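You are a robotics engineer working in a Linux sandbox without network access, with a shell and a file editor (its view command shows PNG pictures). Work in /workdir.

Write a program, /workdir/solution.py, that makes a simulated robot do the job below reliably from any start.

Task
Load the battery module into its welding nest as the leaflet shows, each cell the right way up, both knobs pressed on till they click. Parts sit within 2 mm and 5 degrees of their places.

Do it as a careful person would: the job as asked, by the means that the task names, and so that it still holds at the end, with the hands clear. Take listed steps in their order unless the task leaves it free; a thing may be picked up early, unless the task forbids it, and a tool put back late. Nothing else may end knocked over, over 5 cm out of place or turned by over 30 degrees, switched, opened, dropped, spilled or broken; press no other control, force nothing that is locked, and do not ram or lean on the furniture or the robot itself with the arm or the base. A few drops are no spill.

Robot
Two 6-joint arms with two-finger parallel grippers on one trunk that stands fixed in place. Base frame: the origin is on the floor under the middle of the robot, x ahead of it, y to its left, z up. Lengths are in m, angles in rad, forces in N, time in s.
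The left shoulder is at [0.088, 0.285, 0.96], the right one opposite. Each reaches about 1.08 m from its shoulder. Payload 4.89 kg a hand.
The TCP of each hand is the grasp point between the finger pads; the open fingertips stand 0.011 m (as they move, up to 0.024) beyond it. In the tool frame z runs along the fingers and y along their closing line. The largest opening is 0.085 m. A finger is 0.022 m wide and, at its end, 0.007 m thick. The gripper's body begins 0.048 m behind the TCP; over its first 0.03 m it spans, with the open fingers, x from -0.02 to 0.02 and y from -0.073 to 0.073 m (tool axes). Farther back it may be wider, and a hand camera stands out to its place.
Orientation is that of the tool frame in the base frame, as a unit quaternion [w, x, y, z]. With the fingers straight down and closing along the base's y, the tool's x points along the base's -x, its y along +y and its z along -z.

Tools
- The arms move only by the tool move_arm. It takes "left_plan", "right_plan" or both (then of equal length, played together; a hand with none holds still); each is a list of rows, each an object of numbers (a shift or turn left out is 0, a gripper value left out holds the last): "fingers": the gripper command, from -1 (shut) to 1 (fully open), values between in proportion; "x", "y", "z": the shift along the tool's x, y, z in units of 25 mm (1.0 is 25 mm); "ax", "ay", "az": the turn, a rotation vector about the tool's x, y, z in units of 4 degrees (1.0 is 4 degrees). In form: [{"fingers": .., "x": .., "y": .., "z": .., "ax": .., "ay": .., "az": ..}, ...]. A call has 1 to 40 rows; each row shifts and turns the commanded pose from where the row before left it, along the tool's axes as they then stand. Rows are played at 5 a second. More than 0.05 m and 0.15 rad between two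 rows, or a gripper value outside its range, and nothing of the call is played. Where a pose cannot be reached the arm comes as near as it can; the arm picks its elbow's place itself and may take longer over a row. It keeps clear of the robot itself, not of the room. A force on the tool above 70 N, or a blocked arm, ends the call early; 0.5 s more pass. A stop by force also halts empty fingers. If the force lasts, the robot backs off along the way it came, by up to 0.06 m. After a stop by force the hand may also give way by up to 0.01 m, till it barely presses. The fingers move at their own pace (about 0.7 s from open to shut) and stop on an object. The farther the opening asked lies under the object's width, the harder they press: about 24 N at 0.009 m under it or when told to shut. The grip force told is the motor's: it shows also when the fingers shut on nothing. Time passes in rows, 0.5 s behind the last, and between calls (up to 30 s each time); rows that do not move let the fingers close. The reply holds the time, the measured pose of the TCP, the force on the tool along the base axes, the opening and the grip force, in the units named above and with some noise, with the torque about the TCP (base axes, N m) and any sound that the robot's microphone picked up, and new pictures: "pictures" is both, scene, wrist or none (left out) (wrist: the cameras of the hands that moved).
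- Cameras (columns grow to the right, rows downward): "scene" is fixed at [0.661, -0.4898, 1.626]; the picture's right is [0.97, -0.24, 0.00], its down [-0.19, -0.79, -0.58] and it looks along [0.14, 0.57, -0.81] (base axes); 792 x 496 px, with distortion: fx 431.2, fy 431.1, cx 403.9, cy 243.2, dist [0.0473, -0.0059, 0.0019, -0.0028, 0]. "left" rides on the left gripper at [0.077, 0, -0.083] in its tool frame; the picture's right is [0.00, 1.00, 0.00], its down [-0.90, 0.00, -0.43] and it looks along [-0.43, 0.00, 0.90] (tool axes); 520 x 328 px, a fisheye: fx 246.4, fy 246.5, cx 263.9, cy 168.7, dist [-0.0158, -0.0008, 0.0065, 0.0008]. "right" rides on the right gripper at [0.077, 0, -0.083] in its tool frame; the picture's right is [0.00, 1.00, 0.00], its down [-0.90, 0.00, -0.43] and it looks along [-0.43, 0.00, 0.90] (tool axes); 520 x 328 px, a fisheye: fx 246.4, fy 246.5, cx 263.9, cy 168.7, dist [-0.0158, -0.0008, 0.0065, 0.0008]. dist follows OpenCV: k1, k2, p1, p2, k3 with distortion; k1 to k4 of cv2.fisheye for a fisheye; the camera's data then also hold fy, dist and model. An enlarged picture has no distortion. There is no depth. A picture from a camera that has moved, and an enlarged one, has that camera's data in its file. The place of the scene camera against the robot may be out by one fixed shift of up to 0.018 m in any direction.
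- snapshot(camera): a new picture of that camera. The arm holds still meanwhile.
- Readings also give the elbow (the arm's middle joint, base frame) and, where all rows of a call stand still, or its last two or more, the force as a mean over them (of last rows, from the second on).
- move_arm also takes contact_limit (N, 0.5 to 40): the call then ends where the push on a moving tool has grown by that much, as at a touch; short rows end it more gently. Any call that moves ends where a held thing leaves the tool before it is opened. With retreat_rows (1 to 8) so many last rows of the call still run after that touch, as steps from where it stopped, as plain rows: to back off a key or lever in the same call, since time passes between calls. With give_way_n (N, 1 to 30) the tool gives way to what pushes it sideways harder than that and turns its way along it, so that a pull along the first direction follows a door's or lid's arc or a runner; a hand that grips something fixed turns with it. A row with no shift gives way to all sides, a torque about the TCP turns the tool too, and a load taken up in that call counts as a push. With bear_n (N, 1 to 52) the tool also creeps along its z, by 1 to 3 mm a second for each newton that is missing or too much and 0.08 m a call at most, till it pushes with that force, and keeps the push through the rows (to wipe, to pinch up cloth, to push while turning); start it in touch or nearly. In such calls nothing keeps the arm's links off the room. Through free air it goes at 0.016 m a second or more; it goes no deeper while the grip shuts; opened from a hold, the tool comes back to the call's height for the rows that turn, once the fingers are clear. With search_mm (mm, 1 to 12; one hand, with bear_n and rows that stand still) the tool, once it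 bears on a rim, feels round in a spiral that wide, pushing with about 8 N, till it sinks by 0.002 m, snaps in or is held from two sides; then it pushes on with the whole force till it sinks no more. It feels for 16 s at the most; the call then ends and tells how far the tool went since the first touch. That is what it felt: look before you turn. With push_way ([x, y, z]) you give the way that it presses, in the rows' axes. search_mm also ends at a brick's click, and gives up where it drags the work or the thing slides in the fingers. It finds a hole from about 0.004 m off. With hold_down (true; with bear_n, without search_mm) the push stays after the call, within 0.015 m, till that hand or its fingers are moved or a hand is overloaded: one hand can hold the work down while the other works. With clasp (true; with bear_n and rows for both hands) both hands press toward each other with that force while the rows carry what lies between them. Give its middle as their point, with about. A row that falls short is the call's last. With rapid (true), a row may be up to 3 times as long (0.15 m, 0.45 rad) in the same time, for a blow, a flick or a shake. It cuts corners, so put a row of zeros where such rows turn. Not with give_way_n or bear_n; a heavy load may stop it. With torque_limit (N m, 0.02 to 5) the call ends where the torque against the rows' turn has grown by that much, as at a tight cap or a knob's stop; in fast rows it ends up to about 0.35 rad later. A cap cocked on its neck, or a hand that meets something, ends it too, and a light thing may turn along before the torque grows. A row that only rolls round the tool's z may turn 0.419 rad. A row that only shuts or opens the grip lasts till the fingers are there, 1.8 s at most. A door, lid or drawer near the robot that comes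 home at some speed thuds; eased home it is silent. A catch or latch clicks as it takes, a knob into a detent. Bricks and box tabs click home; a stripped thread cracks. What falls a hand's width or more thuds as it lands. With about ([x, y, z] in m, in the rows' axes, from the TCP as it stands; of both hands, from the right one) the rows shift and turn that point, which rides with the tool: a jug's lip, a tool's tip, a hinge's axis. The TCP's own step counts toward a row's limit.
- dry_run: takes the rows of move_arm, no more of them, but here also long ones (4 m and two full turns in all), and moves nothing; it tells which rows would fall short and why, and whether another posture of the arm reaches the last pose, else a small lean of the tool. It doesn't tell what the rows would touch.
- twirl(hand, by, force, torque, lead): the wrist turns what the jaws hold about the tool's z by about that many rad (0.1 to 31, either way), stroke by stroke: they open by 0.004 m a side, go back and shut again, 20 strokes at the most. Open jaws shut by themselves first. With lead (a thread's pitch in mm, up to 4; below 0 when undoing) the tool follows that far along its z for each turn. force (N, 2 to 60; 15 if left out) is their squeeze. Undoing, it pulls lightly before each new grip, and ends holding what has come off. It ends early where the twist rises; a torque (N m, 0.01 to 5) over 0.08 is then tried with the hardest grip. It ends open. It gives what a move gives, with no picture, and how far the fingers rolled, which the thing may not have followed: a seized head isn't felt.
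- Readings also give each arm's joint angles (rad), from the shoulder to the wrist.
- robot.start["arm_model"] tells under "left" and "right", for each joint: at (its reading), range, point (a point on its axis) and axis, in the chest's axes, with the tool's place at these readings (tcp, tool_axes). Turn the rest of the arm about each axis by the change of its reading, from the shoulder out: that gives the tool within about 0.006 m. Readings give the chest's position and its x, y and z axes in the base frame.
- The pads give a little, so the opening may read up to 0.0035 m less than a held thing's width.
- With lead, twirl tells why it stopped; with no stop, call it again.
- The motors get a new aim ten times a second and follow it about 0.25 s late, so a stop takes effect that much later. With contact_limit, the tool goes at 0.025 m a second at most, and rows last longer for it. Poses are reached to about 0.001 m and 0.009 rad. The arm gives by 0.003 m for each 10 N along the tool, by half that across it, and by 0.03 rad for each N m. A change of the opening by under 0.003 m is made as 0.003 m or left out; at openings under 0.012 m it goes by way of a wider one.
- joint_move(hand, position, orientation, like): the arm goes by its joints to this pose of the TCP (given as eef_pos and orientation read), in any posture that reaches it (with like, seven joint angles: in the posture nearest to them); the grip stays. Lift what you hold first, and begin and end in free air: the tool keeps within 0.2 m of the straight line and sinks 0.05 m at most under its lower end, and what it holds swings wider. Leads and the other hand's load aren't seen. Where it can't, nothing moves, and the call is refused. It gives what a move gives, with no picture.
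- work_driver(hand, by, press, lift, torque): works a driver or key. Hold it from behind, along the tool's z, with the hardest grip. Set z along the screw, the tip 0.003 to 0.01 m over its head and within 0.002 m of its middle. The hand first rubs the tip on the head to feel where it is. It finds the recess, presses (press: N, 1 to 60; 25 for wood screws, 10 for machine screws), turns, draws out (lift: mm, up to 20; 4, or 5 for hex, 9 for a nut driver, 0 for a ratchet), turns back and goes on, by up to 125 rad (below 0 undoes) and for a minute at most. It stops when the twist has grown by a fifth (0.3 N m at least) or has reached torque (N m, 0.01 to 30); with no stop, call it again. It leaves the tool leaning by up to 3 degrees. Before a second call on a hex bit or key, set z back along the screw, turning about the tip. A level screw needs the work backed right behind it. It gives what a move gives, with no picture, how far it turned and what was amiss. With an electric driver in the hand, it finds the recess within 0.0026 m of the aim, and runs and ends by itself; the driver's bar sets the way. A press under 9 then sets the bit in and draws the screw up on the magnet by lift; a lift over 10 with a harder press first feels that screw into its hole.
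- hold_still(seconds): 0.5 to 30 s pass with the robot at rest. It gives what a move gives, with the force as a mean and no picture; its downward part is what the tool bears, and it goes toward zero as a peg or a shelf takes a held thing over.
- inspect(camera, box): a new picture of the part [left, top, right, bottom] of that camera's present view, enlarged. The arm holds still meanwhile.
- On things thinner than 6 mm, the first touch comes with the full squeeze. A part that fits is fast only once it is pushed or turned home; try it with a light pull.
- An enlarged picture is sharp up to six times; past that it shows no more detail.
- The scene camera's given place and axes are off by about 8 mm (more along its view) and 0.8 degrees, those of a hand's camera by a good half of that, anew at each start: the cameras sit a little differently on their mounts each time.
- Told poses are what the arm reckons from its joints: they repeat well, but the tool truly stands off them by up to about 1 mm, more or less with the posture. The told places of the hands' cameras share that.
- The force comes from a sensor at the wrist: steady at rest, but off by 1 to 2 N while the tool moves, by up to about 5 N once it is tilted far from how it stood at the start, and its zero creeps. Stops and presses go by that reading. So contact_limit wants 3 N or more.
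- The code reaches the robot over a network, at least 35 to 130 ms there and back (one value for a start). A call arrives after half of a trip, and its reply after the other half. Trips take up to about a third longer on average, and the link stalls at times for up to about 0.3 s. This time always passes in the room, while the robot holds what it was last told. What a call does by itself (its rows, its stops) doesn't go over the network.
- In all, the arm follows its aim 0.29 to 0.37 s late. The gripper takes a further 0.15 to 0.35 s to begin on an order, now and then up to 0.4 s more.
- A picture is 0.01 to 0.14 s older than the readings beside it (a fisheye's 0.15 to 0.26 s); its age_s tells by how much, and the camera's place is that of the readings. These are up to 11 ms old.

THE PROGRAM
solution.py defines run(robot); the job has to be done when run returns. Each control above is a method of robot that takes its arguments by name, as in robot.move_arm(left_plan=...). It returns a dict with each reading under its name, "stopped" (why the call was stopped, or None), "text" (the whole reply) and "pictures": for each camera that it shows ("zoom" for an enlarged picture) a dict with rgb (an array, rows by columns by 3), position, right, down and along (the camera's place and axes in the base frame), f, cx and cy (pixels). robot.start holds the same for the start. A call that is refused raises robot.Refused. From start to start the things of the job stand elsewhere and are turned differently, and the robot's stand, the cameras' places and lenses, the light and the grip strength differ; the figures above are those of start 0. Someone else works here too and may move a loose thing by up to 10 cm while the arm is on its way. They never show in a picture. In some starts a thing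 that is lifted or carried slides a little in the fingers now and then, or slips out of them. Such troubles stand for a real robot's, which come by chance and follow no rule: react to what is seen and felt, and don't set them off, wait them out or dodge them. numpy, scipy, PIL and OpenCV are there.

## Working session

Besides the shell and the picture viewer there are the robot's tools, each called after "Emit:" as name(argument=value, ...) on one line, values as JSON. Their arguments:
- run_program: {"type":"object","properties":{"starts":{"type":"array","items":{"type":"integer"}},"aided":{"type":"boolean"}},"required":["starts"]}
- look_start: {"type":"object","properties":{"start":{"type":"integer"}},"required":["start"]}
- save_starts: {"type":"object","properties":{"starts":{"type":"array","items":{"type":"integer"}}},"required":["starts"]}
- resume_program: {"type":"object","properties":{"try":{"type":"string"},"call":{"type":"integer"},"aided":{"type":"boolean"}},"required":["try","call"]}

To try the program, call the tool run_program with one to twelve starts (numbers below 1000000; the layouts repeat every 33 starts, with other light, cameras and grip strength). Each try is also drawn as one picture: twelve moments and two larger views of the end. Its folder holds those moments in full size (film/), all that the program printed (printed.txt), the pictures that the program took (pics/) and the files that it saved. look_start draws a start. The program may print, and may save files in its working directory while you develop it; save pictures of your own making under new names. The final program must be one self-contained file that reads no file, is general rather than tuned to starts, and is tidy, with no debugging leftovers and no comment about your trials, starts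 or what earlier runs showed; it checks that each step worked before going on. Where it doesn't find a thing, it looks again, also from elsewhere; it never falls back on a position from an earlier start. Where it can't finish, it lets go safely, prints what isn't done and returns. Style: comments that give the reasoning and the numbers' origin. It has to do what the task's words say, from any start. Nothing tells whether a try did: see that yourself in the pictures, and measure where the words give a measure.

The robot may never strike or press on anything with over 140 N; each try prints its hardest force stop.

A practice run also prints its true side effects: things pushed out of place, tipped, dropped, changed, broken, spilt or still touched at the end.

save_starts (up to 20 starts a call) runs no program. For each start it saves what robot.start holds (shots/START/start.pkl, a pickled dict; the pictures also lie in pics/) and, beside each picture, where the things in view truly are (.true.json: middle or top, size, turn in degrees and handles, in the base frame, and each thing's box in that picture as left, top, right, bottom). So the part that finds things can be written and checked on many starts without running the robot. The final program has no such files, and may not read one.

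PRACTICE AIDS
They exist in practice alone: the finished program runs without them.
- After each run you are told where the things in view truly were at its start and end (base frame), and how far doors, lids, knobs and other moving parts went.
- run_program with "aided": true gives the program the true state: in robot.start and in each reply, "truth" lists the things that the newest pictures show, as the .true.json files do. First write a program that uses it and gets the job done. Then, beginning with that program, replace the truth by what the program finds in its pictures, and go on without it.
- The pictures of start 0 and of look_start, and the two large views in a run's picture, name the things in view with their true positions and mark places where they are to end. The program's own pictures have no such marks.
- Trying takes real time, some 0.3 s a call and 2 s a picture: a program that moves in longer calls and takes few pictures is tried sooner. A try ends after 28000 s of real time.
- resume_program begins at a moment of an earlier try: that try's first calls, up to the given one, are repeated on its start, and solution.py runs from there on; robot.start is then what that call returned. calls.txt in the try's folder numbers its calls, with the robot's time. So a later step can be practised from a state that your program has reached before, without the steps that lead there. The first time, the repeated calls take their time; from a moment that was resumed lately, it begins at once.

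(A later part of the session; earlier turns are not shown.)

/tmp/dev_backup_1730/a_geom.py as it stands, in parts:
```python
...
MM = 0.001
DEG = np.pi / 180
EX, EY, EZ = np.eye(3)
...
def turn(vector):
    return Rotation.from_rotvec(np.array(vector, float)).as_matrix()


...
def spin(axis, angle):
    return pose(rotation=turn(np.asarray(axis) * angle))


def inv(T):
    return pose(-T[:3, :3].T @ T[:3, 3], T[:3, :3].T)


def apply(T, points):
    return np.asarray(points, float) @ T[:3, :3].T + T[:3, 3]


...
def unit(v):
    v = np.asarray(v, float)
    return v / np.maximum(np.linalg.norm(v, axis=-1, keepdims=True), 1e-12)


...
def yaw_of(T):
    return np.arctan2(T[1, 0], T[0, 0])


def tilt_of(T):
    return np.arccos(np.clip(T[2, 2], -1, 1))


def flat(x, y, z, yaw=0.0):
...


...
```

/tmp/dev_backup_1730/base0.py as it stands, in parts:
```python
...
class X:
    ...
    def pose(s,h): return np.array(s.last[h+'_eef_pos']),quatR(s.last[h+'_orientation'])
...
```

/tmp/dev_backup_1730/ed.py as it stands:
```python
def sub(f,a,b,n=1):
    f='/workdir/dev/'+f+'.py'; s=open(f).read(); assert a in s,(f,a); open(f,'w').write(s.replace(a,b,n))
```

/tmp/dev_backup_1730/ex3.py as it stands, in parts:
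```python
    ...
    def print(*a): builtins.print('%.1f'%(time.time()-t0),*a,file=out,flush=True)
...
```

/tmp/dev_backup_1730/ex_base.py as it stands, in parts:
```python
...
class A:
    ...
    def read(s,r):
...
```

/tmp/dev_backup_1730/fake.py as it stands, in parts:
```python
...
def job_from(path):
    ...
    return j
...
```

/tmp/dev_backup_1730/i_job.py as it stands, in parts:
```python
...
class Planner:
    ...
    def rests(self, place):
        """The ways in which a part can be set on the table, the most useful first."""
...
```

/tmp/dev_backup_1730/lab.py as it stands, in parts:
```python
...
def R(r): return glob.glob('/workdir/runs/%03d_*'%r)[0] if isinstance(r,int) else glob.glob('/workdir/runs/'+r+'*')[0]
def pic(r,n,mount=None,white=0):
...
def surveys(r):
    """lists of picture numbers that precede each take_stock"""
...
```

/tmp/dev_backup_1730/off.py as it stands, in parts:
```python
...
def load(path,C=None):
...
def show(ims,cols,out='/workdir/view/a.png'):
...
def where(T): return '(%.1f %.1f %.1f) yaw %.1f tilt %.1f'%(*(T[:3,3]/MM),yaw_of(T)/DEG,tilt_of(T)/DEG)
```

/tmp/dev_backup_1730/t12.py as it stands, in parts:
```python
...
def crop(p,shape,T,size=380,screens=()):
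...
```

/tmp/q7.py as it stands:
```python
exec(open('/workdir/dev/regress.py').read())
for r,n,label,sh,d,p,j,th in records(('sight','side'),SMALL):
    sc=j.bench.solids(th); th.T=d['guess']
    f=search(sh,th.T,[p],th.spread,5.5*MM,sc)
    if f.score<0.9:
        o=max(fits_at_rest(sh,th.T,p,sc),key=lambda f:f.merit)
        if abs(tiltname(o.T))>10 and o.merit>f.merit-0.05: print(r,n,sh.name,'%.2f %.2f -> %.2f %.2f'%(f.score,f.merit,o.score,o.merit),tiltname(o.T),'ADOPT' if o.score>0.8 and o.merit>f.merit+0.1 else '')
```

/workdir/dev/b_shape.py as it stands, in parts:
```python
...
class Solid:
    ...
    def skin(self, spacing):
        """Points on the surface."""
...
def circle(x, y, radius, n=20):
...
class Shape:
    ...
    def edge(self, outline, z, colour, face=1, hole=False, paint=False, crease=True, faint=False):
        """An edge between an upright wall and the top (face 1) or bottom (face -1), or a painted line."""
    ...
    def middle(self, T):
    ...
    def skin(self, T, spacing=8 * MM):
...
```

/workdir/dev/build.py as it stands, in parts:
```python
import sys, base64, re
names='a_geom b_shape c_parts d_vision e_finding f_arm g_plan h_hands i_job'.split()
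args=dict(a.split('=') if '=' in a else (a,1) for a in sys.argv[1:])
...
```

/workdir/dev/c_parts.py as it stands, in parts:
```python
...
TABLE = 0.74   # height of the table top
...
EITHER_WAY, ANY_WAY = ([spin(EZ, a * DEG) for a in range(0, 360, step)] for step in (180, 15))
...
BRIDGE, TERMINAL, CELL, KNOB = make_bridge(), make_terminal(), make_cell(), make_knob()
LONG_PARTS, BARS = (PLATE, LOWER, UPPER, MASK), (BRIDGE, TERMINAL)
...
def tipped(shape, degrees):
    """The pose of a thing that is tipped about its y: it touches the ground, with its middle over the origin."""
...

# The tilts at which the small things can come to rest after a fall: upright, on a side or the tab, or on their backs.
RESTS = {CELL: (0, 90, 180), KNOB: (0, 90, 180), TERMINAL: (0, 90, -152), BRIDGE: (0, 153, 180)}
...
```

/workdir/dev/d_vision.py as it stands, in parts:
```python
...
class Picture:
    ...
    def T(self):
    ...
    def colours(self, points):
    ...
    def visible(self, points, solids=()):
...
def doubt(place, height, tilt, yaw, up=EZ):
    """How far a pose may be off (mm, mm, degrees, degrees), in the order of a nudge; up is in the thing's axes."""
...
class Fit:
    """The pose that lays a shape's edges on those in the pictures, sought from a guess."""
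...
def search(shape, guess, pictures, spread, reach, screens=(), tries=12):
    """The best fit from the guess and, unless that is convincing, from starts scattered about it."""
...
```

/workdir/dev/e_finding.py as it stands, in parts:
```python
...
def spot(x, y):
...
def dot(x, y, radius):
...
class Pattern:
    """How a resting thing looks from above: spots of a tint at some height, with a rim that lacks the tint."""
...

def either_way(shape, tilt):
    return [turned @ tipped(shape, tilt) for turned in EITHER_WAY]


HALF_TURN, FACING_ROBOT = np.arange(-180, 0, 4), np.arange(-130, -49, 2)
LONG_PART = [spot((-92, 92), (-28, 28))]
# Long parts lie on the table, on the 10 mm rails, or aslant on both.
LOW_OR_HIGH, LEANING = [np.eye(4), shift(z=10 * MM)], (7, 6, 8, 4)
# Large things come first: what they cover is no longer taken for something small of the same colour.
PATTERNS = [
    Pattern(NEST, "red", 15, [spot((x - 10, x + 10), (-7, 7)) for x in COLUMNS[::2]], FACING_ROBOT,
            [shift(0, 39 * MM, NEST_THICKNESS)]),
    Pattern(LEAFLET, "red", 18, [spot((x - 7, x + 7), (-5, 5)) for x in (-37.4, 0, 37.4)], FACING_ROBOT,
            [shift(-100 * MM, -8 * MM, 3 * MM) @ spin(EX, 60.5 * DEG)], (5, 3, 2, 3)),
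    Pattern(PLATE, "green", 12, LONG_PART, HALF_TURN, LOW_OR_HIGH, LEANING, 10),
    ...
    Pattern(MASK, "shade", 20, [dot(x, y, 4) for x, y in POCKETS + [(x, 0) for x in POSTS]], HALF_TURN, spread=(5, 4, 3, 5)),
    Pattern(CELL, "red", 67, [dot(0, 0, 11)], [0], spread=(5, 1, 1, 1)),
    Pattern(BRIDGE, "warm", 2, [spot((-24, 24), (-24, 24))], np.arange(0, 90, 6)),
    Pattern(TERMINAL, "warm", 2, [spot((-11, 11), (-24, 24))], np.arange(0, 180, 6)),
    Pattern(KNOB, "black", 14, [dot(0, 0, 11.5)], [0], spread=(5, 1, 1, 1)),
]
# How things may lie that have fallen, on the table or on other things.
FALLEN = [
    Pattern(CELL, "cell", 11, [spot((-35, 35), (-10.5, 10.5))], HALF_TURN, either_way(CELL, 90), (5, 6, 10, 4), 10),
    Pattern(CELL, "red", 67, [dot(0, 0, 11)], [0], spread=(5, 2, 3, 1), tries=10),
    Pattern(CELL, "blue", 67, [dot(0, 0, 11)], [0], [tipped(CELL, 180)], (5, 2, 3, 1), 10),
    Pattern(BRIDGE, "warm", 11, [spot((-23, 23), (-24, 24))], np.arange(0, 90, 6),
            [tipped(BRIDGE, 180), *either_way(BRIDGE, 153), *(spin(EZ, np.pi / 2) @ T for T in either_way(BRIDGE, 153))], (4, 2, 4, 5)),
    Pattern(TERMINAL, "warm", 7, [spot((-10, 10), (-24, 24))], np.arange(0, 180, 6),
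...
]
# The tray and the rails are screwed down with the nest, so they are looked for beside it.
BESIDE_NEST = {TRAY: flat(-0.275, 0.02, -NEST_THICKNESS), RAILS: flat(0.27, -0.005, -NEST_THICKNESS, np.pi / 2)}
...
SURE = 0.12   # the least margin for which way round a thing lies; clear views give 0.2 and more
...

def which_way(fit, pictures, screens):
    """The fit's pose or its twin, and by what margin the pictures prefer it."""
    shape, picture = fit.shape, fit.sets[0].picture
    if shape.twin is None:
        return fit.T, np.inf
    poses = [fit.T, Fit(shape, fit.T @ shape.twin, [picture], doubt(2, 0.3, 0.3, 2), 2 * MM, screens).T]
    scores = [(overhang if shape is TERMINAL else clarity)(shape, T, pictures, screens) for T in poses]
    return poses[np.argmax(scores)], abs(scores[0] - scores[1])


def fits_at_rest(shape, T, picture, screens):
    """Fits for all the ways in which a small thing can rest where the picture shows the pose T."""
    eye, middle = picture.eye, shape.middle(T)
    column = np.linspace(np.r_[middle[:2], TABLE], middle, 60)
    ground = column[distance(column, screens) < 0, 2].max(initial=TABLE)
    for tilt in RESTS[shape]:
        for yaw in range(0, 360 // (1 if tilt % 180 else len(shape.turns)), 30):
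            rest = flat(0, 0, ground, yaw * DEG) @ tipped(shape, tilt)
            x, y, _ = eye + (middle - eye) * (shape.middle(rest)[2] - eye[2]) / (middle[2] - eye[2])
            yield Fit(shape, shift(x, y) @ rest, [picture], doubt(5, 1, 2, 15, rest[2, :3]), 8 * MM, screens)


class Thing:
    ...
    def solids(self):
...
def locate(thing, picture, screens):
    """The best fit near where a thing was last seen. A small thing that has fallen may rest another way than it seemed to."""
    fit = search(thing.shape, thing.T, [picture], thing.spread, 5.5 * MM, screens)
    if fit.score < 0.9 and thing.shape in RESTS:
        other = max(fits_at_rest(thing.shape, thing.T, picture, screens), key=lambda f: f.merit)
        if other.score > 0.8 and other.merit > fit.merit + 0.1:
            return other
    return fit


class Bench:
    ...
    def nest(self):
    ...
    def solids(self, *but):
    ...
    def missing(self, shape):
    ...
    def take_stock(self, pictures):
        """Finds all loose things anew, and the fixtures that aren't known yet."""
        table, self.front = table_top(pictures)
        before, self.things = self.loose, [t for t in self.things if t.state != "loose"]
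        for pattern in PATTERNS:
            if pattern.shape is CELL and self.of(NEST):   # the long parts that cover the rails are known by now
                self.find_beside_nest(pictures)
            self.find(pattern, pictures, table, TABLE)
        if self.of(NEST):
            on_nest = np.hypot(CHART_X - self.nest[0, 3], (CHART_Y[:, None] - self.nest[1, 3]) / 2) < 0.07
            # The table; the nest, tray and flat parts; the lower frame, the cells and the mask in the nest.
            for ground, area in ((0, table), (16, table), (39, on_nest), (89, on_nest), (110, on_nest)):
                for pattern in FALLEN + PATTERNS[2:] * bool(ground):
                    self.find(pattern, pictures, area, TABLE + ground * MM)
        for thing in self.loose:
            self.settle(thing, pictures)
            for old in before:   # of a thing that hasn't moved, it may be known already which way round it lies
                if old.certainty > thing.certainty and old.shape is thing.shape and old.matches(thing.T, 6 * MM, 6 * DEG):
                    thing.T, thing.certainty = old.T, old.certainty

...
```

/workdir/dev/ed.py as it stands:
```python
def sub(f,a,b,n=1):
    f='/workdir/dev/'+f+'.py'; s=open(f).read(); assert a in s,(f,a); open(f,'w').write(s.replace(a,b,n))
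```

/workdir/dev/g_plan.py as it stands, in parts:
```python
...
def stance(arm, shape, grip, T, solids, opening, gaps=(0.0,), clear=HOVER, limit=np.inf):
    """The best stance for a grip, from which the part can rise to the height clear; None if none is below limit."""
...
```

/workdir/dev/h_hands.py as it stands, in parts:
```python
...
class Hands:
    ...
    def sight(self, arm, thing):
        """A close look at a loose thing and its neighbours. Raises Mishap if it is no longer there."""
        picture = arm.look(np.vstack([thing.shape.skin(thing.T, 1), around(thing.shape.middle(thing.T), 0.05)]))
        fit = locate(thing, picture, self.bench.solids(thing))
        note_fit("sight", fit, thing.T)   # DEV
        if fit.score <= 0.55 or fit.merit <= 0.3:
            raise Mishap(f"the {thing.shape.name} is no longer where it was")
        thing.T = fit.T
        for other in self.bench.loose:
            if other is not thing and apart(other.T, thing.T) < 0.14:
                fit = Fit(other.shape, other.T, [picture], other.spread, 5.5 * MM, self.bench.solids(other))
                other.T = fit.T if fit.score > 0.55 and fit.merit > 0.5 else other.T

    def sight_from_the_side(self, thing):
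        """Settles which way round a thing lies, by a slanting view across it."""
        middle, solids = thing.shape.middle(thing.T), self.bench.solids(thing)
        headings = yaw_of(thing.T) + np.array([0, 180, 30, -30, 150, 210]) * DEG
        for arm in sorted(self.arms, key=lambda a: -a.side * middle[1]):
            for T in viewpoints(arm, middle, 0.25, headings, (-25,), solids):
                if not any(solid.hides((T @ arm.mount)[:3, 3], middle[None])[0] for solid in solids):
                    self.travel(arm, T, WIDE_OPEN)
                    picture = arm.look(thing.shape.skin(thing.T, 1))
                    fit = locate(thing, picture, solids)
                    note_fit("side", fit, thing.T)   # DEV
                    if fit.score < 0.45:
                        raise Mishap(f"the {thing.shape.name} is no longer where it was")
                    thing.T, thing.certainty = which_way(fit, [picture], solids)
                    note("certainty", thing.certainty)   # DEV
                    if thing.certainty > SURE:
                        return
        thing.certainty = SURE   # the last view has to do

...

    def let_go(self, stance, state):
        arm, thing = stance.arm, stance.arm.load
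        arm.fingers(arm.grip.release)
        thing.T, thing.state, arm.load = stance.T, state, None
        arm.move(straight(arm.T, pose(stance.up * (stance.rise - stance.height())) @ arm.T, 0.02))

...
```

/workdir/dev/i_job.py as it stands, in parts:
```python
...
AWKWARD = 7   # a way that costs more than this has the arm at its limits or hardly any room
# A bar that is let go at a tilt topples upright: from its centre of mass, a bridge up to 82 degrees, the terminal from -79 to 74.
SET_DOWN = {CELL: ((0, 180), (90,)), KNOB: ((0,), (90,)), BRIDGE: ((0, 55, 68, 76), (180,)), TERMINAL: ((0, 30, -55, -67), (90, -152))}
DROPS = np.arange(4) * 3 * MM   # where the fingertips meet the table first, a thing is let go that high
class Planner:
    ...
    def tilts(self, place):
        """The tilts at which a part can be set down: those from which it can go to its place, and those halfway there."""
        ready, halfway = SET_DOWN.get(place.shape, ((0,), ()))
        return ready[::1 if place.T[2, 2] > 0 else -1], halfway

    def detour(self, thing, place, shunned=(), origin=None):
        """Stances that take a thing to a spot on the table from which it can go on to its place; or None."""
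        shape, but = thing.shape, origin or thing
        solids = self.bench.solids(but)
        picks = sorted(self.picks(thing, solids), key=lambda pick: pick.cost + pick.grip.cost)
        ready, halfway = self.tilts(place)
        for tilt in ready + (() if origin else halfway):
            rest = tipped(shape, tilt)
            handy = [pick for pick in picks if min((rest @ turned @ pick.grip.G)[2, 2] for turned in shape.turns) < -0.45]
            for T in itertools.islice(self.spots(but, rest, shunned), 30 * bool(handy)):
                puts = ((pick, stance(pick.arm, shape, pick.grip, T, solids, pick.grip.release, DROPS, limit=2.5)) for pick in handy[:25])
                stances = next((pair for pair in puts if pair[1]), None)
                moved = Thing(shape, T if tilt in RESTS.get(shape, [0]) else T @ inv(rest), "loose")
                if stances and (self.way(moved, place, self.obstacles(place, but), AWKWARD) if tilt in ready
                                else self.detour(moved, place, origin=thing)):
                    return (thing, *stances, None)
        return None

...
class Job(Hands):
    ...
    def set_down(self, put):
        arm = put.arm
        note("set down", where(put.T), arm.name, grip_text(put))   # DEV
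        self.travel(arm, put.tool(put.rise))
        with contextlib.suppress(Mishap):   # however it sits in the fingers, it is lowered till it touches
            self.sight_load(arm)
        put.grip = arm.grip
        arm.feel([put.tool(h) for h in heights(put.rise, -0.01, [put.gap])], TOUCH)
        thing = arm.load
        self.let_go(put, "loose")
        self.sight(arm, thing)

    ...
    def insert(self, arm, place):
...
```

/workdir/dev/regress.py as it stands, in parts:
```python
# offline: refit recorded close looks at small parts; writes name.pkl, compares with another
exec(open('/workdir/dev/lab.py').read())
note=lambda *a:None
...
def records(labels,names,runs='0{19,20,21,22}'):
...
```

View /workdir/view/a.png

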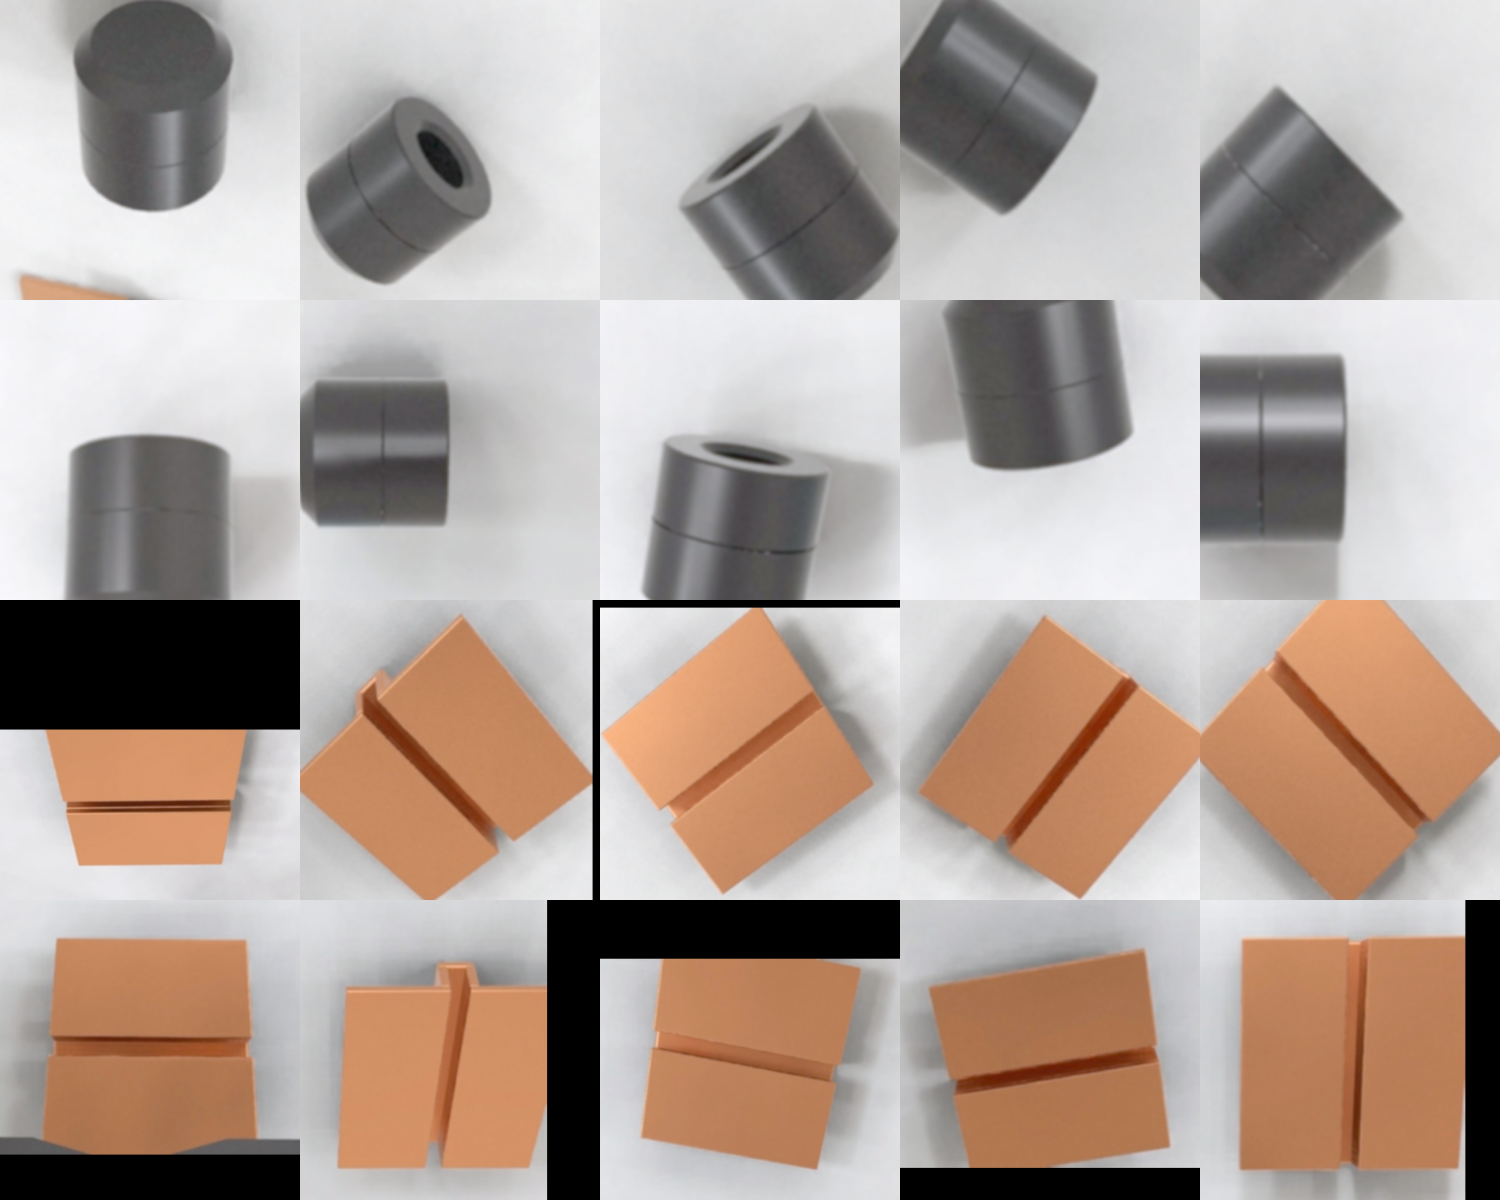

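```bash
cd /workdir; export OPENBLAS_NUM_THREADS=1; cat > /tmp/e7.py <<'E'
import sys,re; sys.path.insert(0,'/workdir/dev')
from ed import sub
s=open('/workdir/dev/e_finding.py').read()
a=s.index('    Pattern(CELL, "red", 67, [dot(0, 0, 11)], [0], spread=(5, 1, 1, 1)),'); b=s.index('# The tray and the rails')
s=s[:a]+'''    Pattern(CELL, "red", 67, [dot(0, 0, 11)], [0], spread=(5, 1, 1, 1)),
    Pattern(CELL, "cell", 11, [spot((-35, 35), (-10.5, 10.5))], HALF_TURN, rests(CELL, 90, 2), (5, 6, 10, 4), 10),
    Pattern(CELL, "red", 67, [dot(0, 0, 11)], [0], spread=(5, 2, 3, 1), tries=10),
    Pattern(CELL, "blue", 67, [dot(0, 0, 11)], [0], rests(CELL, 180), (5, 2, 3, 1), 10),
    Pattern(BRIDGE, "warm", 2, SQUARE, HALF_TURN[::2]),
    Pattern(BRIDGE, "warm", 11, SQUARE, HALF_TURN[::2], rests(BRIDGE, 180) + rests(BRIDGE, 153, 4), (4, 2, 4, 5)),
    Pattern(TERMINAL, "warm", 2, HALF_SQUARE, HALF_TURN, rests(TERMINAL, 0, 2)),
    Pattern(TERMINAL, "warm", 7, HALF_SQUARE, HALF_TURN, rests(TERMINAL, -152, 2) + rests(TERMINAL, 90, 2), (5, 2, 4, 5)),
    Pattern(KNOB, "black", 14, [dot(0, 0, 11.5)], [0], spread=(5, 1, 1, 1)),
    Pattern(KNOB, "black", 11, [dot(0, 0, 12.5)], [0], rests(KNOB, 90, 8), (4, 1, 2, 12)),
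]
'''+s[b:]
s=s.replace('Pattern(BRIDGE, "warm", 2, SQUARE, HALF_TURN[::2]),','Pattern(BRIDGE, "warm", 2, SQUARE, QUARTER_TURN),').replace('SQUARE, HALF_TURN[::2], rests','SQUARE, QUARTER_TURN, rests')
open('/workdir/dev/e_finding.py','w').write(s)
sub('e_finding','''def either_way(shape, tilt):
    return [turned @ tipped(shape, tilt) for turned in EITHER_WAY]


HALF_TURN, FACING_ROBOT = np.arange(-180, 0, 4), np.arange(-130, -49, 2)
LONG_PART = [spot((-92, 92), (-28, 28))]
''','''def rests(shape, tilt, ways=1):
    """Poses of a tipped thing that faces so many ways."""
    return [spin(EZ, 2 * np.pi * i / ways) @ tipped(shape, tilt) for i in range(ways)]


HALF_TURN, QUARTER_TURN, FACING_ROBOT = np.arange(-180, 0, 4), np.arange(0, 90, 6), np.arange(-130, -49, 2)
LONG_PART, SQUARE, HALF_SQUARE = [spot((-92, 92), (-28, 28))], [spot((-24, 24), (-24, 24))], [spot((-11, 11), (-24, 24))]
''')
sub('e_finding','''# Large things come first: what they cover is no longer taken for something small of the same colour.
''','''# Large things come first: what they cover is no longer taken for something small of the same colour.
# The later patterns of a kind, for one that has fallen, are tried only while one is missing.
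''')
sub('e_finding','''            for ground, area in ((0, table), (16, table), (39, on_nest), (89, on_nest), (110, on_nest)):
                for pattern in FALLEN + PATTERNS[2:] * bool(ground):
''','''            for ground, area in ((16, table), (39, on_nest), (89, on_nest), (110, on_nest)):
                for pattern in PATTERNS[2:]:
''')
sub('e_finding','''# The table; the nest, tray and flat parts;''','''# What has fallen may lie on the nest, tray and flat parts, or on''')
sub('e_finding','''or on the lower frame, the cells and the mask in the nest.''','''or on the lower frame, cells or mask in the nest.''')
sub('e_finding','''def which_way(''','''def bore(shape, T, pictures, screens):
    """Whether a dark hole shows (+) or not (-) where this pose has the knob's bore."""
    hole, rim = (apply(T, np.c_[circle(0, 0, radius * MM)[0], np.zeros(20)]) for radius in (2.5, 8))
    shades = [np.median(p.colours(hole)) / np.median(p.colours(rim)) for p in pictures
              if unit(T[:3, 3] - p.eye) @ T[:3, 2] > 0.35 and p.visible(rim, screens).all()]
    return 0.8 - np.mean(shades) if shades else 0.0


def which_way(''')
sub('e_finding','''(overhang if shape is TERMINAL else clarity)(shape''','''{TERMINAL: overhang, KNOB: bore}.get(shape, clarity)(shape''')
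sub('e_finding','''    if shape.twin is None:
        return fit.T, np.inf''','''    if shape.twin is None or shape in BARS and tilt_of(fit.T) > 20 * DEG:   # a fallen bar shows that by its tilt
        return fit.T, np.inf''')
sub('c_parts','''# The tilts at which the small''','''KNOB.twin = tipped(KNOB, 180)
# The tilts at which the small''')
sub('h_hands','''        headings = yaw_of(thing.T) + np.array''','''        x, y = thing.T[:2, 0 if abs(thing.T[2, 2]) > 0.5 else 2]
        headings = np.arctan2(y, x) + np.array''')
E
python3 /tmp/e7.py; sed -n '/def take_stock/,/def settle/p' dev/e_finding.py; cat > /tmp/q9.py <<'E'
exec(open('/workdir/dev/regress.py').read())
r='023_start71'
b=job_from(R(r)+'/meta/0165.state').bench
b.take_stock([pic(r,k) for k in surveys(r)[-1]])
for t in b.loose:
    if t.shape in (KNOB,*BARS): print(t.shape.name,where(t.T),round(t.certainty,2))
def tn(T): return round(tilt_of(T)/DEG), np.round(T[:2,2],2)
for ns,xy in (((54,106,108,110,112),(.720,-.024)),((68,115,117,119,121),(.714,.099))):
  for n in ns:
    p=pic(r,n); th=Thing(KNOB,flat(*xy,TABLE),'loose')
    f=search(KNOB,th.T,[p],th.spread,5.5*MM); g=locate(th,p,[]); T,c=which_way(g,[p],[])
    print(n,'upright %.2f'%f.score,'locate %.2f'%g.score,tn(g.T),'->',tn(T),'%.2f'%c, np.round(KNOB.middle(T)/MM,1))
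for ns,xy in (((124,126,128,130),(.632,.023)),((92,133,135,137,139),(.675,.478))):
  for n in ns:
    p=pic(r,n); th=Thing(BRIDGE,flat(*xy,TABLE,135*DEG if n<131 and n!=92 else 90*DEG),'loose')
    f=search(BRIDGE,th.T,[p],th.spread,5.5*MM); g=locate(th,p,[])
    print(n,'upright %.2f'%f.score,'locate %.2f'%g.score,where(g.T))
print('upright knobs, close')
out=[]
for r,n,label,sh,d,p,j,th in records(('sight',),('knob',)):
    if r[:3]=='023': continue
    th.T=d['guess']; g=locate(th,p,j.bench.solids(th)); T,c=which_way(g,[p],[]); out.append((tn(g.T)[0],tn(T)[0],round(c,2)))
print(out)
E
python3 /tmp/q9.py | sed 's/np.float64//g'
```

```text
    def take_stock(self, pictures):
        """Finds all loose things anew, and the fixtures that aren't known yet."""
        table, self.front = table_top(pictures)
        before, self.things = self.loose, [t for t in self.things if t.state != "loose"]
        for pattern in PATTERNS:
            if pattern.shape is CELL and self.of(NEST):   # the long parts that cover the rails are known by now
                self.find_beside_nest(pictures)
            self.find(pattern, pictures, table, TABLE)
        if self.of(NEST):
            on_nest = np.hypot(CHART_X - self.nest[0, 3], (CHART_Y[:, None] - self.nest[1, 3]) / 2) < 0.07
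            # What has fallen may lie on the nest, tray and flat parts, or on the lower frame, cells or mask in the nest.
            for ground, area in ((16, table), (39, on_nest), (89, on_nest), (110, on_nest)):
                for pattern in PATTERNS[2:]:
                    self.find(pattern, pictures, area, TABLE + ground * MM)
        for thing in self.loose:
            self.settle(thing, pictures)
            for old in before:   # of a thing that hasn't moved, it may be known already which way round it lies
                if old.certainty > thing.certainty and old.shape is thing.shape and old.matches(thing.T, 6 * MM, 6 * DEG):
                    thing.T, thing.certainty = old.T, old.certainty

    def settle(self, thing, pictures):
bridge bus bar (629.3 26.0 740.1) yaw 135.4 tilt 0.0 0.17
bridge bus bar (675.3 478.2 740.0) yaw 90.2 tilt 0.0 0.13
terminal bus bar (695.8 -108.0 740.0) yaw -89.3 tilt 0.0 0.0
knob (713.0 97.4 740.0) yaw -0.0 tilt 0.0 inf
knob (723.0 -37.8 740.0) yaw -0.0 tilt 0.0 inf
54 upright 0.41 locate 0.41 (0, array([ 0., -0.])) -> (180, array([ 0., -0.])) 0.23 [719.9 -38.5 752.2]
106 upright 0.09 locate 0.09 (0, array([-0.,  0.])) -> (0, array([-0.,  0.])) 0.16 [719.2 -25.1 750. ]
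108 upright 0.19 locate 0.19 (0, array([-0., -0.])) -> (180, array([0., 0.])) 0.11 [714.7 -26.2 752.5]
110 upright 0.17 locate 0.17 (0, array([-0., -0.])) -> (0, array([-0., -0.])) 0.23 [719.1 -26.  750. ]
112 upright 0.17 locate 0.17 (0, array([-0., -0.])) -> (180, array([ 0., -0.])) 0.50 [718.5 -28.1 752.5]
68 upright 0.29 locate 0.29 (0, array([0., 0.])) -> (0, array([0., 0.])) 0.14 [714.   99.1 750. ]
115 upright 0.41 locate 0.96 (90, array([ 0.01, -1.  ])) -> (90, array([ 0.01, -1.  ])) 0.00 [714.2  99.  750.7]
117 upright 0.48 locate 0.89 (90, array([ 0.02, -1.  ])) -> (90, array([ 0.02, -1.  ])) 0.00 [713.6  98.8 750.8]
119 upright 0.38 locate 0.84 (90, array([ 0., -1.])) -> (90, array([ 0., -1.])) 0.00 [713.8  98.7 750.7]
121 upright 0.25 locate 0.96 (90, array([ 0.02, -1.  ])) -> (90, array([ 0.02, -1.  ])) 0.00 [713.9  98.9 750.7]
124 upright 0.47 locate 1.00 (631.5 23.1 751.6) yaw -44.6 tilt 179.6
126 upright 0.50 locate 1.00 (631.1 22.9 751.8) yaw -44.6 tilt 180.0
128 upright 0.49 locate 1.00 (631.0 23.1 751.6) yaw -44.6 tilt 179.2
130 upright 0.49 locate 1.00 (631.1 22.8 751.6) yaw -44.7 tilt 179.5
92 upright 0.74 locate 1.00 (675.2 479.0 751.9) yaw -89.7 tilt 179.9
133 upright 0.52 locate 1.00 (675.5 478.5 752.0) yaw -89.7 tilt 179.5
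135 upright 0.25 locate 1.00 (674.7 478.4 751.6) yaw -89.6 tilt 179.8
137 upright 0.51 locate 1.00 (675.4 478.5 751.8) yaw -89.6 tilt 179.2
139 upright 0.51 locate 1.00 (675.4 478.5 751.9) yaw -89.6 tilt 179.8
upright knobs, close
[(0, 0, np.float32(0.15)), (0, 0, np.float32(0.16)), (0, 0, np.float32(0.1)), (0, 0, np.float32(0.13)), (0, 0, np.float32(0.19)), (0, 0, np.float32(0.13)), (0, 0, np.float32(0.17)), (0, 0, np.float32(0.17)), (0, 0, np.float32(0.17)), (0, 0, np.float32(0.12)), (0, 0, np.float32(0.17)), (0, 0, np.float32(0.12)), (0, 0, np.float32(0.2)), (0, 0, np.float32(0.14)), (0, 0, np.float32(0.18)), (0, 0, np.float32(0.17)), (0, 0, np.float32(0.19)), (0, 0, np.float32(0.16)), (0, 0, np.float32(0.13)), (0, 0, np.float32(0.15))]
```

```bash
cd /workdir; export OPENBLAS_NUM_THREADS=1; sed -i 's/for radius in (2.5, 8))/for radius in (2.5, 7))/' dev/e_finding.py; cat > /tmp/q9.py <<'E'
exec(open('/workdir/dev/regress.py').read())
r='023_start71'
def tn(T): return round(tilt_of(T)/DEG), np.round(T[:2,2],2)
for ns,xy in (((54,106,108,110,112),(.723,-.038)),((68,115,117,119,121),(.713,.097))):
  for n in ns:
    p=pic(r,n); th=Thing(KNOB,flat(*xy,TABLE),'loose')
    f=search(KNOB,th.T,[p],th.spread,5.5*MM); g=locate(th,p,[]); T,c=which_way(g,[p],[])
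    print(n,'upright %.2f'%f.score,'locate %.2f'%g.score,tn(g.T),'->',tn(T),'%.2f'%c, np.round(KNOB.middle(T)/MM,1),[('%.2f %.2f'%(unit(P[:3,3]-p.eye)@P[:3,2],bore(KNOB,P,[p],[]))) for P in (T,T@KNOB.twin)], 'best other %.2f'%max(f.score for f in fits_at_rest(KNOB,th.T,p,[])))
out=[]
for r,n,label,sh,d,p,j,th in records(('sight',),('knob',)):
    if r[:3]=='023': continue
    th.T=d['guess']; g=locate(th,p,j.bench.solids(th)); T,c=which_way(g,[p],[]); out.append('%d/%d/%.2f'%(tn(g.T)[0],tn(T)[0],c))
print(*out)
E
python3 /tmp/q9.py | sed 's/np.float64//g'
```

```text
54 upright 0.51 locate 0.93 (90, array([ 0.7 , -0.71])) -> (90, array([ 0.7 , -0.71])) 0.18 [718.5 -38.  750.7] ['-0.73 0.00', '0.67 -0.20'] best other 0.93
106 upright 0.50 locate 0.93 (90, array([ 0.71, -0.7 ])) -> (90, array([ 0.71, -0.7 ])) 0.70 [719.1 -38.5 750.6] ['0.41 0.70', '-0.50 0.00'] best other 0.93
108 upright 0.44 locate 0.85 (90, array([ 0.72, -0.69])) -> (90, array([ 0.72, -0.69])) 0.00 [718.  -38.5 750.8] ['0.14 0.00', '-0.25 0.00'] best other 0.85
110 upright 0.48 locate 0.48 (0, array([-0., -0.])) -> (180, array([0., 0.])) 0.06 [719.9 -38.5 752.5] ['0.98 0.06', '-0.98 0.00'] best other 0.62
112 upright 0.44 locate 0.88 (90, array([ 0.71, -0.7 ])) -> (90, array([ 0.71, -0.7 ])) 0.00 [718.9 -38.4 750.7] ['-0.02 0.00', '-0.10 0.00'] best other 0.88
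68 upright 0.29 locate 0.29 (0, array([ 0., -0.])) -> (0, array([ 0., -0.])) 0.16 [713.9  98.1 750. ] ['-0.98 0.00', '0.98 -0.14'] best other 0.71
115 upright 0.40 locate 0.96 (90, array([ 0.01, -1.  ])) -> (90, array([ 0.01, -1.  ])) 0.00 [714.2  99.  750.8] ['-0.03 0.00', '-0.08 0.00'] best other 0.96
117 upright 0.48 locate 0.89 (90, array([ 0.02, -1.  ])) -> (90, array([ 0.02, -1.  ])) 0.00 [713.5  98.8 750.8] ['0.16 0.00', '-0.27 0.00'] best other 0.89
119 upright 0.38 locate 0.85 (90, array([ 0., -1.])) -> (90, array([ 0., -1.])) 0.00 [713.8  98.7 750.7] ['-0.24 0.00', '0.13 0.00'] best other 0.85
121 upright 0.23 locate 0.96 (90, array([ 0.02, -1.  ])) -> (90, array([ 0.02, -1.  ])) 0.00 [713.9  98.9 750.7] ['-0.04 0.00', '-0.07 0.00'] best other 0.96
0/0/0.19 0/0/0.19 0/0/0.20 0/0/0.21 0/0/0.19 0/0/0.21 0/0/0.20 0/0/0.20 0/0/0.20 0/0/0.21 0/0/0.19 0/0/0.19 0/0/0.22 0/0/0.21 0/0/0.19 0/0/0.20 0/0/0.20 0/0/0.19 0/0/0.20 0/0/0.20
```

```bash
cd /workdir; export OPENBLAS_NUM_THREADS=1; cat > /tmp/e8.py <<'E'
import sys,re; sys.path.insert(0,'/workdir/dev')
from ed import sub
sub('e_finding','''    return 0.8 - np.mean(shades) if shades else 0.0''','''    return 0.6 - np.mean(shades) if shades else 0.0   # the bore is a tenth as bright as its rim''')
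sub('e_finding','doubt(5, 1, 2, 15, rest[2, :3]), 8 * MM','doubt(5, 2, 2, 15, rest[2, :3]), 8 * MM')
sub('e_finding','if other.score > 0.8 and','if other.score > 0.7 and')
sub('c_parts','''KNOB.twin = tipped(KNOB, 180)
''','''def toppled(shape, T):
    """Where a thing that is let go at T comes to rest: a tilted bar falls upright, about its lowest edge.

    By their centres of mass a bridge does so from up to 82 degrees, the terminal from between -79 and 74."""
    if shape not in BARS or tilt_of(T) > 80 * DEG:
        return T
    pivot = min(shape.skin(T, 1), key=lambda point: point[2])
    return pose(pivot, turn(unit(np.cross(T[:3, 2], EZ)) * tilt_of(T))) @ pose(-pivot) @ T


KNOB.twin = tipped(KNOB, 180)
''')
sub('i_job','''Thing(shape, T if tilt in RESTS.get(shape, [0]) else T @ inv(rest), "loose")''','''Thing(shape, toppled(shape, T), "loose")''')
sub('i_job','''# A bar that is let go at a tilt topples upright: from its centre of mass, a bridge up to 82 degrees, the terminal from -79 to 74.
''','''# The tilts at which the small things are set down: those from which they can go to their place, and those halfway there.
''')
sub('i_job','''        """The tilts at which a part can be set down: those from which it can go to its place, and those halfway there."""
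        ready, halfway = SET_DOWN.get(place.shape, ((0,), ()))
        return ready[::1 if place.T[2, 2] > 0 else -1], halfway''','''        ready, halfway = SET_DOWN.get(place.shape, ((0,), ()))
        return ready[::1 if place.T[2, 2] > 0 else -1], halfway   # a cell had best stand as it is to go in''')
sub('h_hands','''thing.T, thing.state, arm.load = stance.T, state, None''','''thing.T, thing.state, arm.load = toppled(thing.shape, stance.T), "loose", None''')
sub('h_hands','def let_go(self, stance, state):','def let_go(self, stance):')
sub('i_job','self.let_go(put, "loose")','self.let_go(put)',2)
sub('h_hands','''        thing.T = fit.T
        for other in self.bench.loose:''','''        T, certainty = which_way(fit, [picture], self.bench.solids(thing))
        if fit.T[:3, 2] @ thing.T[:3, 2] < 0.9 or thing.shape is KNOB and certainty > SURE:
            thing.T, thing.certainty = T, certainty
        else:
            thing.T = fit.T
        for other in self.bench.loose:''')
E
python3 /tmp/e8.py; python3 /tmp/q9.py | sed 's/np.float64//g' | cut -c1-150; python3 /tmp/q7.py | grep -v "knob.* 180 $"; (python3 dev/stock.py $(ls runs | grep -E "^0(18|19)_" ) > /tmp/s1.txt 2>&1 &  python3 dev/stock.py $(ls runs | grep -E "^0(20|22)_" | head -14) > /tmp/s2.txt 2>&1; wait); cat /tmp/s1.txt /tmp/s2.txt
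```

```text
54 upright 0.51 locate 0.95 (90, array([ 0.7 , -0.71])) -> (90, array([ 0.7 , -0.71])) 0.39 [718.3 -37.7 750.4] ['-0.73 0.00', '0.67 -0.40'] best othe
106 upright 0.50 locate 0.96 (90, array([ 0.7 , -0.72])) -> (90, array([ 0.7 , -0.72])) 0.49 [719.5 -38.4 750.1] ['0.40 0.49', '-0.49 0.00'] best othe
108 upright 0.44 locate 0.90 (90, array([ 0.72, -0.7 ])) -> (90, array([ 0.72, -0.7 ])) 0.00 [718.  -38.6 750.3] ['0.14 0.00', '-0.25 0.00'] best othe
110 upright 0.48 locate 0.48 (0, array([-0., -0.])) -> (0, array([-0., -0.])) 0.14 [719.9 -38.3 750. ] ['-0.98 0.00', '0.98 -0.14'] best other 0.66
112 upright 0.44 locate 0.99 (90, array([ 0.71, -0.7 ])) -> (90, array([ 0.71, -0.7 ])) 0.00 [718.9 -38.5 750. ] ['-0.02 0.00', '-0.09 0.00'] best oth
68 upright 0.29 locate 0.79 (90, array([ 0.03, -1.  ])) -> (90, array([ 0.03, -1.  ])) 0.00 [713.7  98.8 750.4] ['-0.24 0.00', '0.14 0.00'] best other
115 upright 0.40 locate 1.00 (90, array([ 0.01, -1.  ])) -> (90, array([ 0.01, -1.  ])) 0.00 [714.6  98.9 750.2] ['-0.04 0.00', '-0.07 0.00'] best oth
117 upright 0.48 locate 0.86 (90, array([ 0.01, -1.  ])) -> (90, array([ 0.01, -1.  ])) 0.00 [713.6  98.6 750.2] ['0.16 0.00', '-0.27 0.00'] best othe
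119 upright 0.38 locate 0.86 (90, array([-0.02, -1.  ])) -> (90, array([-0.02, -1.  ])) 0.00 [713.8  98.7 750.3] ['-0.24 0.00', '0.14 0.00'] best othe
121 upright 0.23 locate 1.00 (90, array([ 0., -1.])) -> (90, array([ 0., -1.])) 0.00 [714.1  98.8 750. ] ['-0.04 0.00', '-0.07 0.00'] best other 1.00
0/0/0.39 0/0/0.39 0/0/0.40 0/0/0.41 0/0/0.39 0/0/0.41 0/0/0.40 0/0/0.40 0/0/0.40 0/0/0.41 0/0/0.39 0/0/0.39 0/0/0.42 0/0/0.41 0/0/0.39 0/0/0.40 0/0/0.
018_start20 402 bridge bus bar 0.81 0.77 -> 0.79 0.73 180 
018_start3 646 bridge bus bar 0.75 0.70 -> 0.78 0.73 180 
022_start70 391 terminal bus bar 0.23 0.23 -> 0.87 0.87 -153 ADOPT
022_start70 411 terminal bus bar 0.52 0.52 -> 0.99 0.99 -151 ADOPT
022_start70 431 terminal bus bar 0.62 0.62 -> 0.99 0.99 -151 ADOPT
022_start70 451 terminal bus bar 0.56 0.56 -> 1.00 1.00 -152 ADOPT
022_start70 471 terminal bus bar 0.60 0.60 -> 1.00 1.00 -152 ADOPT
022_start70 491 terminal bus bar 0.39 0.39 -> 0.95 0.95 -152 ADOPT
022_start70 511 terminal bus bar 0.39 0.39 -> 0.92 0.92 -152 ADOPT
018_start20 worst 1.9 insulating plate [] [] 14s
018_start3 worst 1.9 insulating plate [] [] 23s
019_start33 worst 3.2 lower cell frame [] [] 13s
019_start37 worst 3.6 upper cell frame [] [] 11s
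019_start38 worst 1.4 insulating plate [] [] 12s
019_start39 worst 2.2 battery cell [] [] 14s
019_start40 worst 1.4 upper cell frame [] [] 11s
019_start41 worst 1.5 battery cell [] [] 14s
019_start42 worst 2.1 insulating plate [] [] 24s
019_start44 worst 1.9 lower cell frame [] [] 11s
019_start45 worst 4.8 insulating plate [] [] 12s
019_start46 worst 2.0 upper cell frame [] [] 12s
019_start47 worst 2.1 lower cell frame [] [] 13s
019_start49 worst 2.8 upper cell frame [] [] 12s
020_start50 worst 2.0 battery cell [] [] 13s
020_start51 worst 2.5 lower cell frame [] [] 13s
020_start52 worst 3.3 bridge bus bar [] [] 28s
020_start54 worst 1.1 insulating plate [] [] 13s
020_start55 worst 1.4 upper cell frame [] [] 12s
020_start56 worst 2.4 bridge bus bar [] [] 13s
020_start57 worst 2.0 upper cell frame ['terminal bus bar yaw 5 sure 0.54'] [] 15s
020_start58 worst 1.5 upper cell frame [] [] 14s
020_start59 worst 1.7 upper cell frame [] [] 13s
020_start60 worst 4.4 upper cell frame [] [] 12s
020_start61 worst 2.0 bridge bus bar [] [] 12s
020_start63 worst 2.4 insulating plate [] [] 13s
022_start66 worst 3.0 lower cell frame [] [] 12s
022_start67 worst 1.7 insulating plate [] [] 12s
```

```bash
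cd /workdir; export OPENBLAS_NUM_THREADS=1; cat > /tmp/q10.py <<'E'
exec(open('/workdir/dev/regress.py').read())
for name in ('knob','terminal bus bar','bridge bus bar'):
  print(name,sorted((round(float(c),2),round(tilt_of(T)/DEG)) for f in glob.glob('/workdir/dev/bench/*.pkl') for a,T,s,c in pickle.load(open(f,'rb'))[0] if a==name)[:24])
r='023_start71'; p=pic(r,110); fs=sorted(fits_at_rest(KNOB,flat(.723,-.038,TABLE),p,[]),key=lambda f:-f.merit)
ims=[crop(p,KNOB,fs[0].T,380,(),1.5)]; print(where(fs[0].T))
T=flat(.7187,-.0384,TABLE,-45*DEG)@tipped(KNOB,90); f=Fit(KNOB,T,[p],doubt(2,2,2,5),2*MM); print(f.score); ims.append(crop(p,KNOB,f.T,380,(),1.5))
r='020_start57'; T=[T for a,T,s,c in pickle.load(open('/workdir/dev/bench/57.pkl','rb'))[0] if a=='terminal bus bar'][0]; print(where(T))
for k in surveys(r)[0]:
    p=pic(r,k)
    if p.visible(TERMINAL.skin(T,1)).mean()>0.5: ims.append(crop(p,TERMINAL,T,380,(),1.5))
show(ims,4)
E
python3 /tmp/q10.py; grep "found terminal" runs/020_start57/log.txt
```

```text
knob [(0.31, 0), (0.32, 0), (0.33, 0), (0.33, 0), (0.33, 0), (0.34, 0), (0.34, 0), (0.34, 0), (0.35, 0), (0.35, 0), (0.35, 0), (0.35, 0), (0.36, 0), (0.36, 0), (0.36, 0), (0.36, 0), (0.36, 0), (0.36, 0), (0.37, 0), (0.37, 0), (0.37, 0), (0.37, 0), (0.37, 0), (0.37, 0)]
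terminal bus bar [(0.0, 0), (0.0, 0), (0.0, 0), (0.0, 0), (0.0, 0), (0.0, 0), (0.0, 0), (0.0, 0), (0.0, 0), (0.0, 0), (0.02, 0), (0.02, 0), (0.14, 0), (0.14, 0), (0.14, 0), (0.17, 0), (0.21, 0), (0.22, 0), (0.25, 0), (0.33, 0), (0.33, 0), (0.44, 0), (0.5, 0), (0.51, 0)]
bridge bus bar [(0.12, 0), (0.13, 0), (0.13, 0), (0.14, 0), (0.14, 0), (0.14, 0), (0.14, 0), (0.14, 0), (0.14, 0), (0.14, 0), (0.15, 0), (0.15, 0), (0.15, 0), (0.15, 0), (0.15, 0), (0.16, 0), (0.16, 0), (0.16, 0), (0.16, 0), (0.16, 0), (0.16, 0), (0.16, 0), (0.17, 0), (0.17, 0)]
(711.6 -31.1 750.1) yaw 122.7 tilt 90.3
0.6575342465753424
(952.6 -176.9 740.0) yaw -164.6 tilt 0.0
  81 c28 t38 found terminal bus bar (631.3 -257.4 740.0) yaw 95.9 tilt 0.0 score 0.80 merit 0.80 sure 0.21
```

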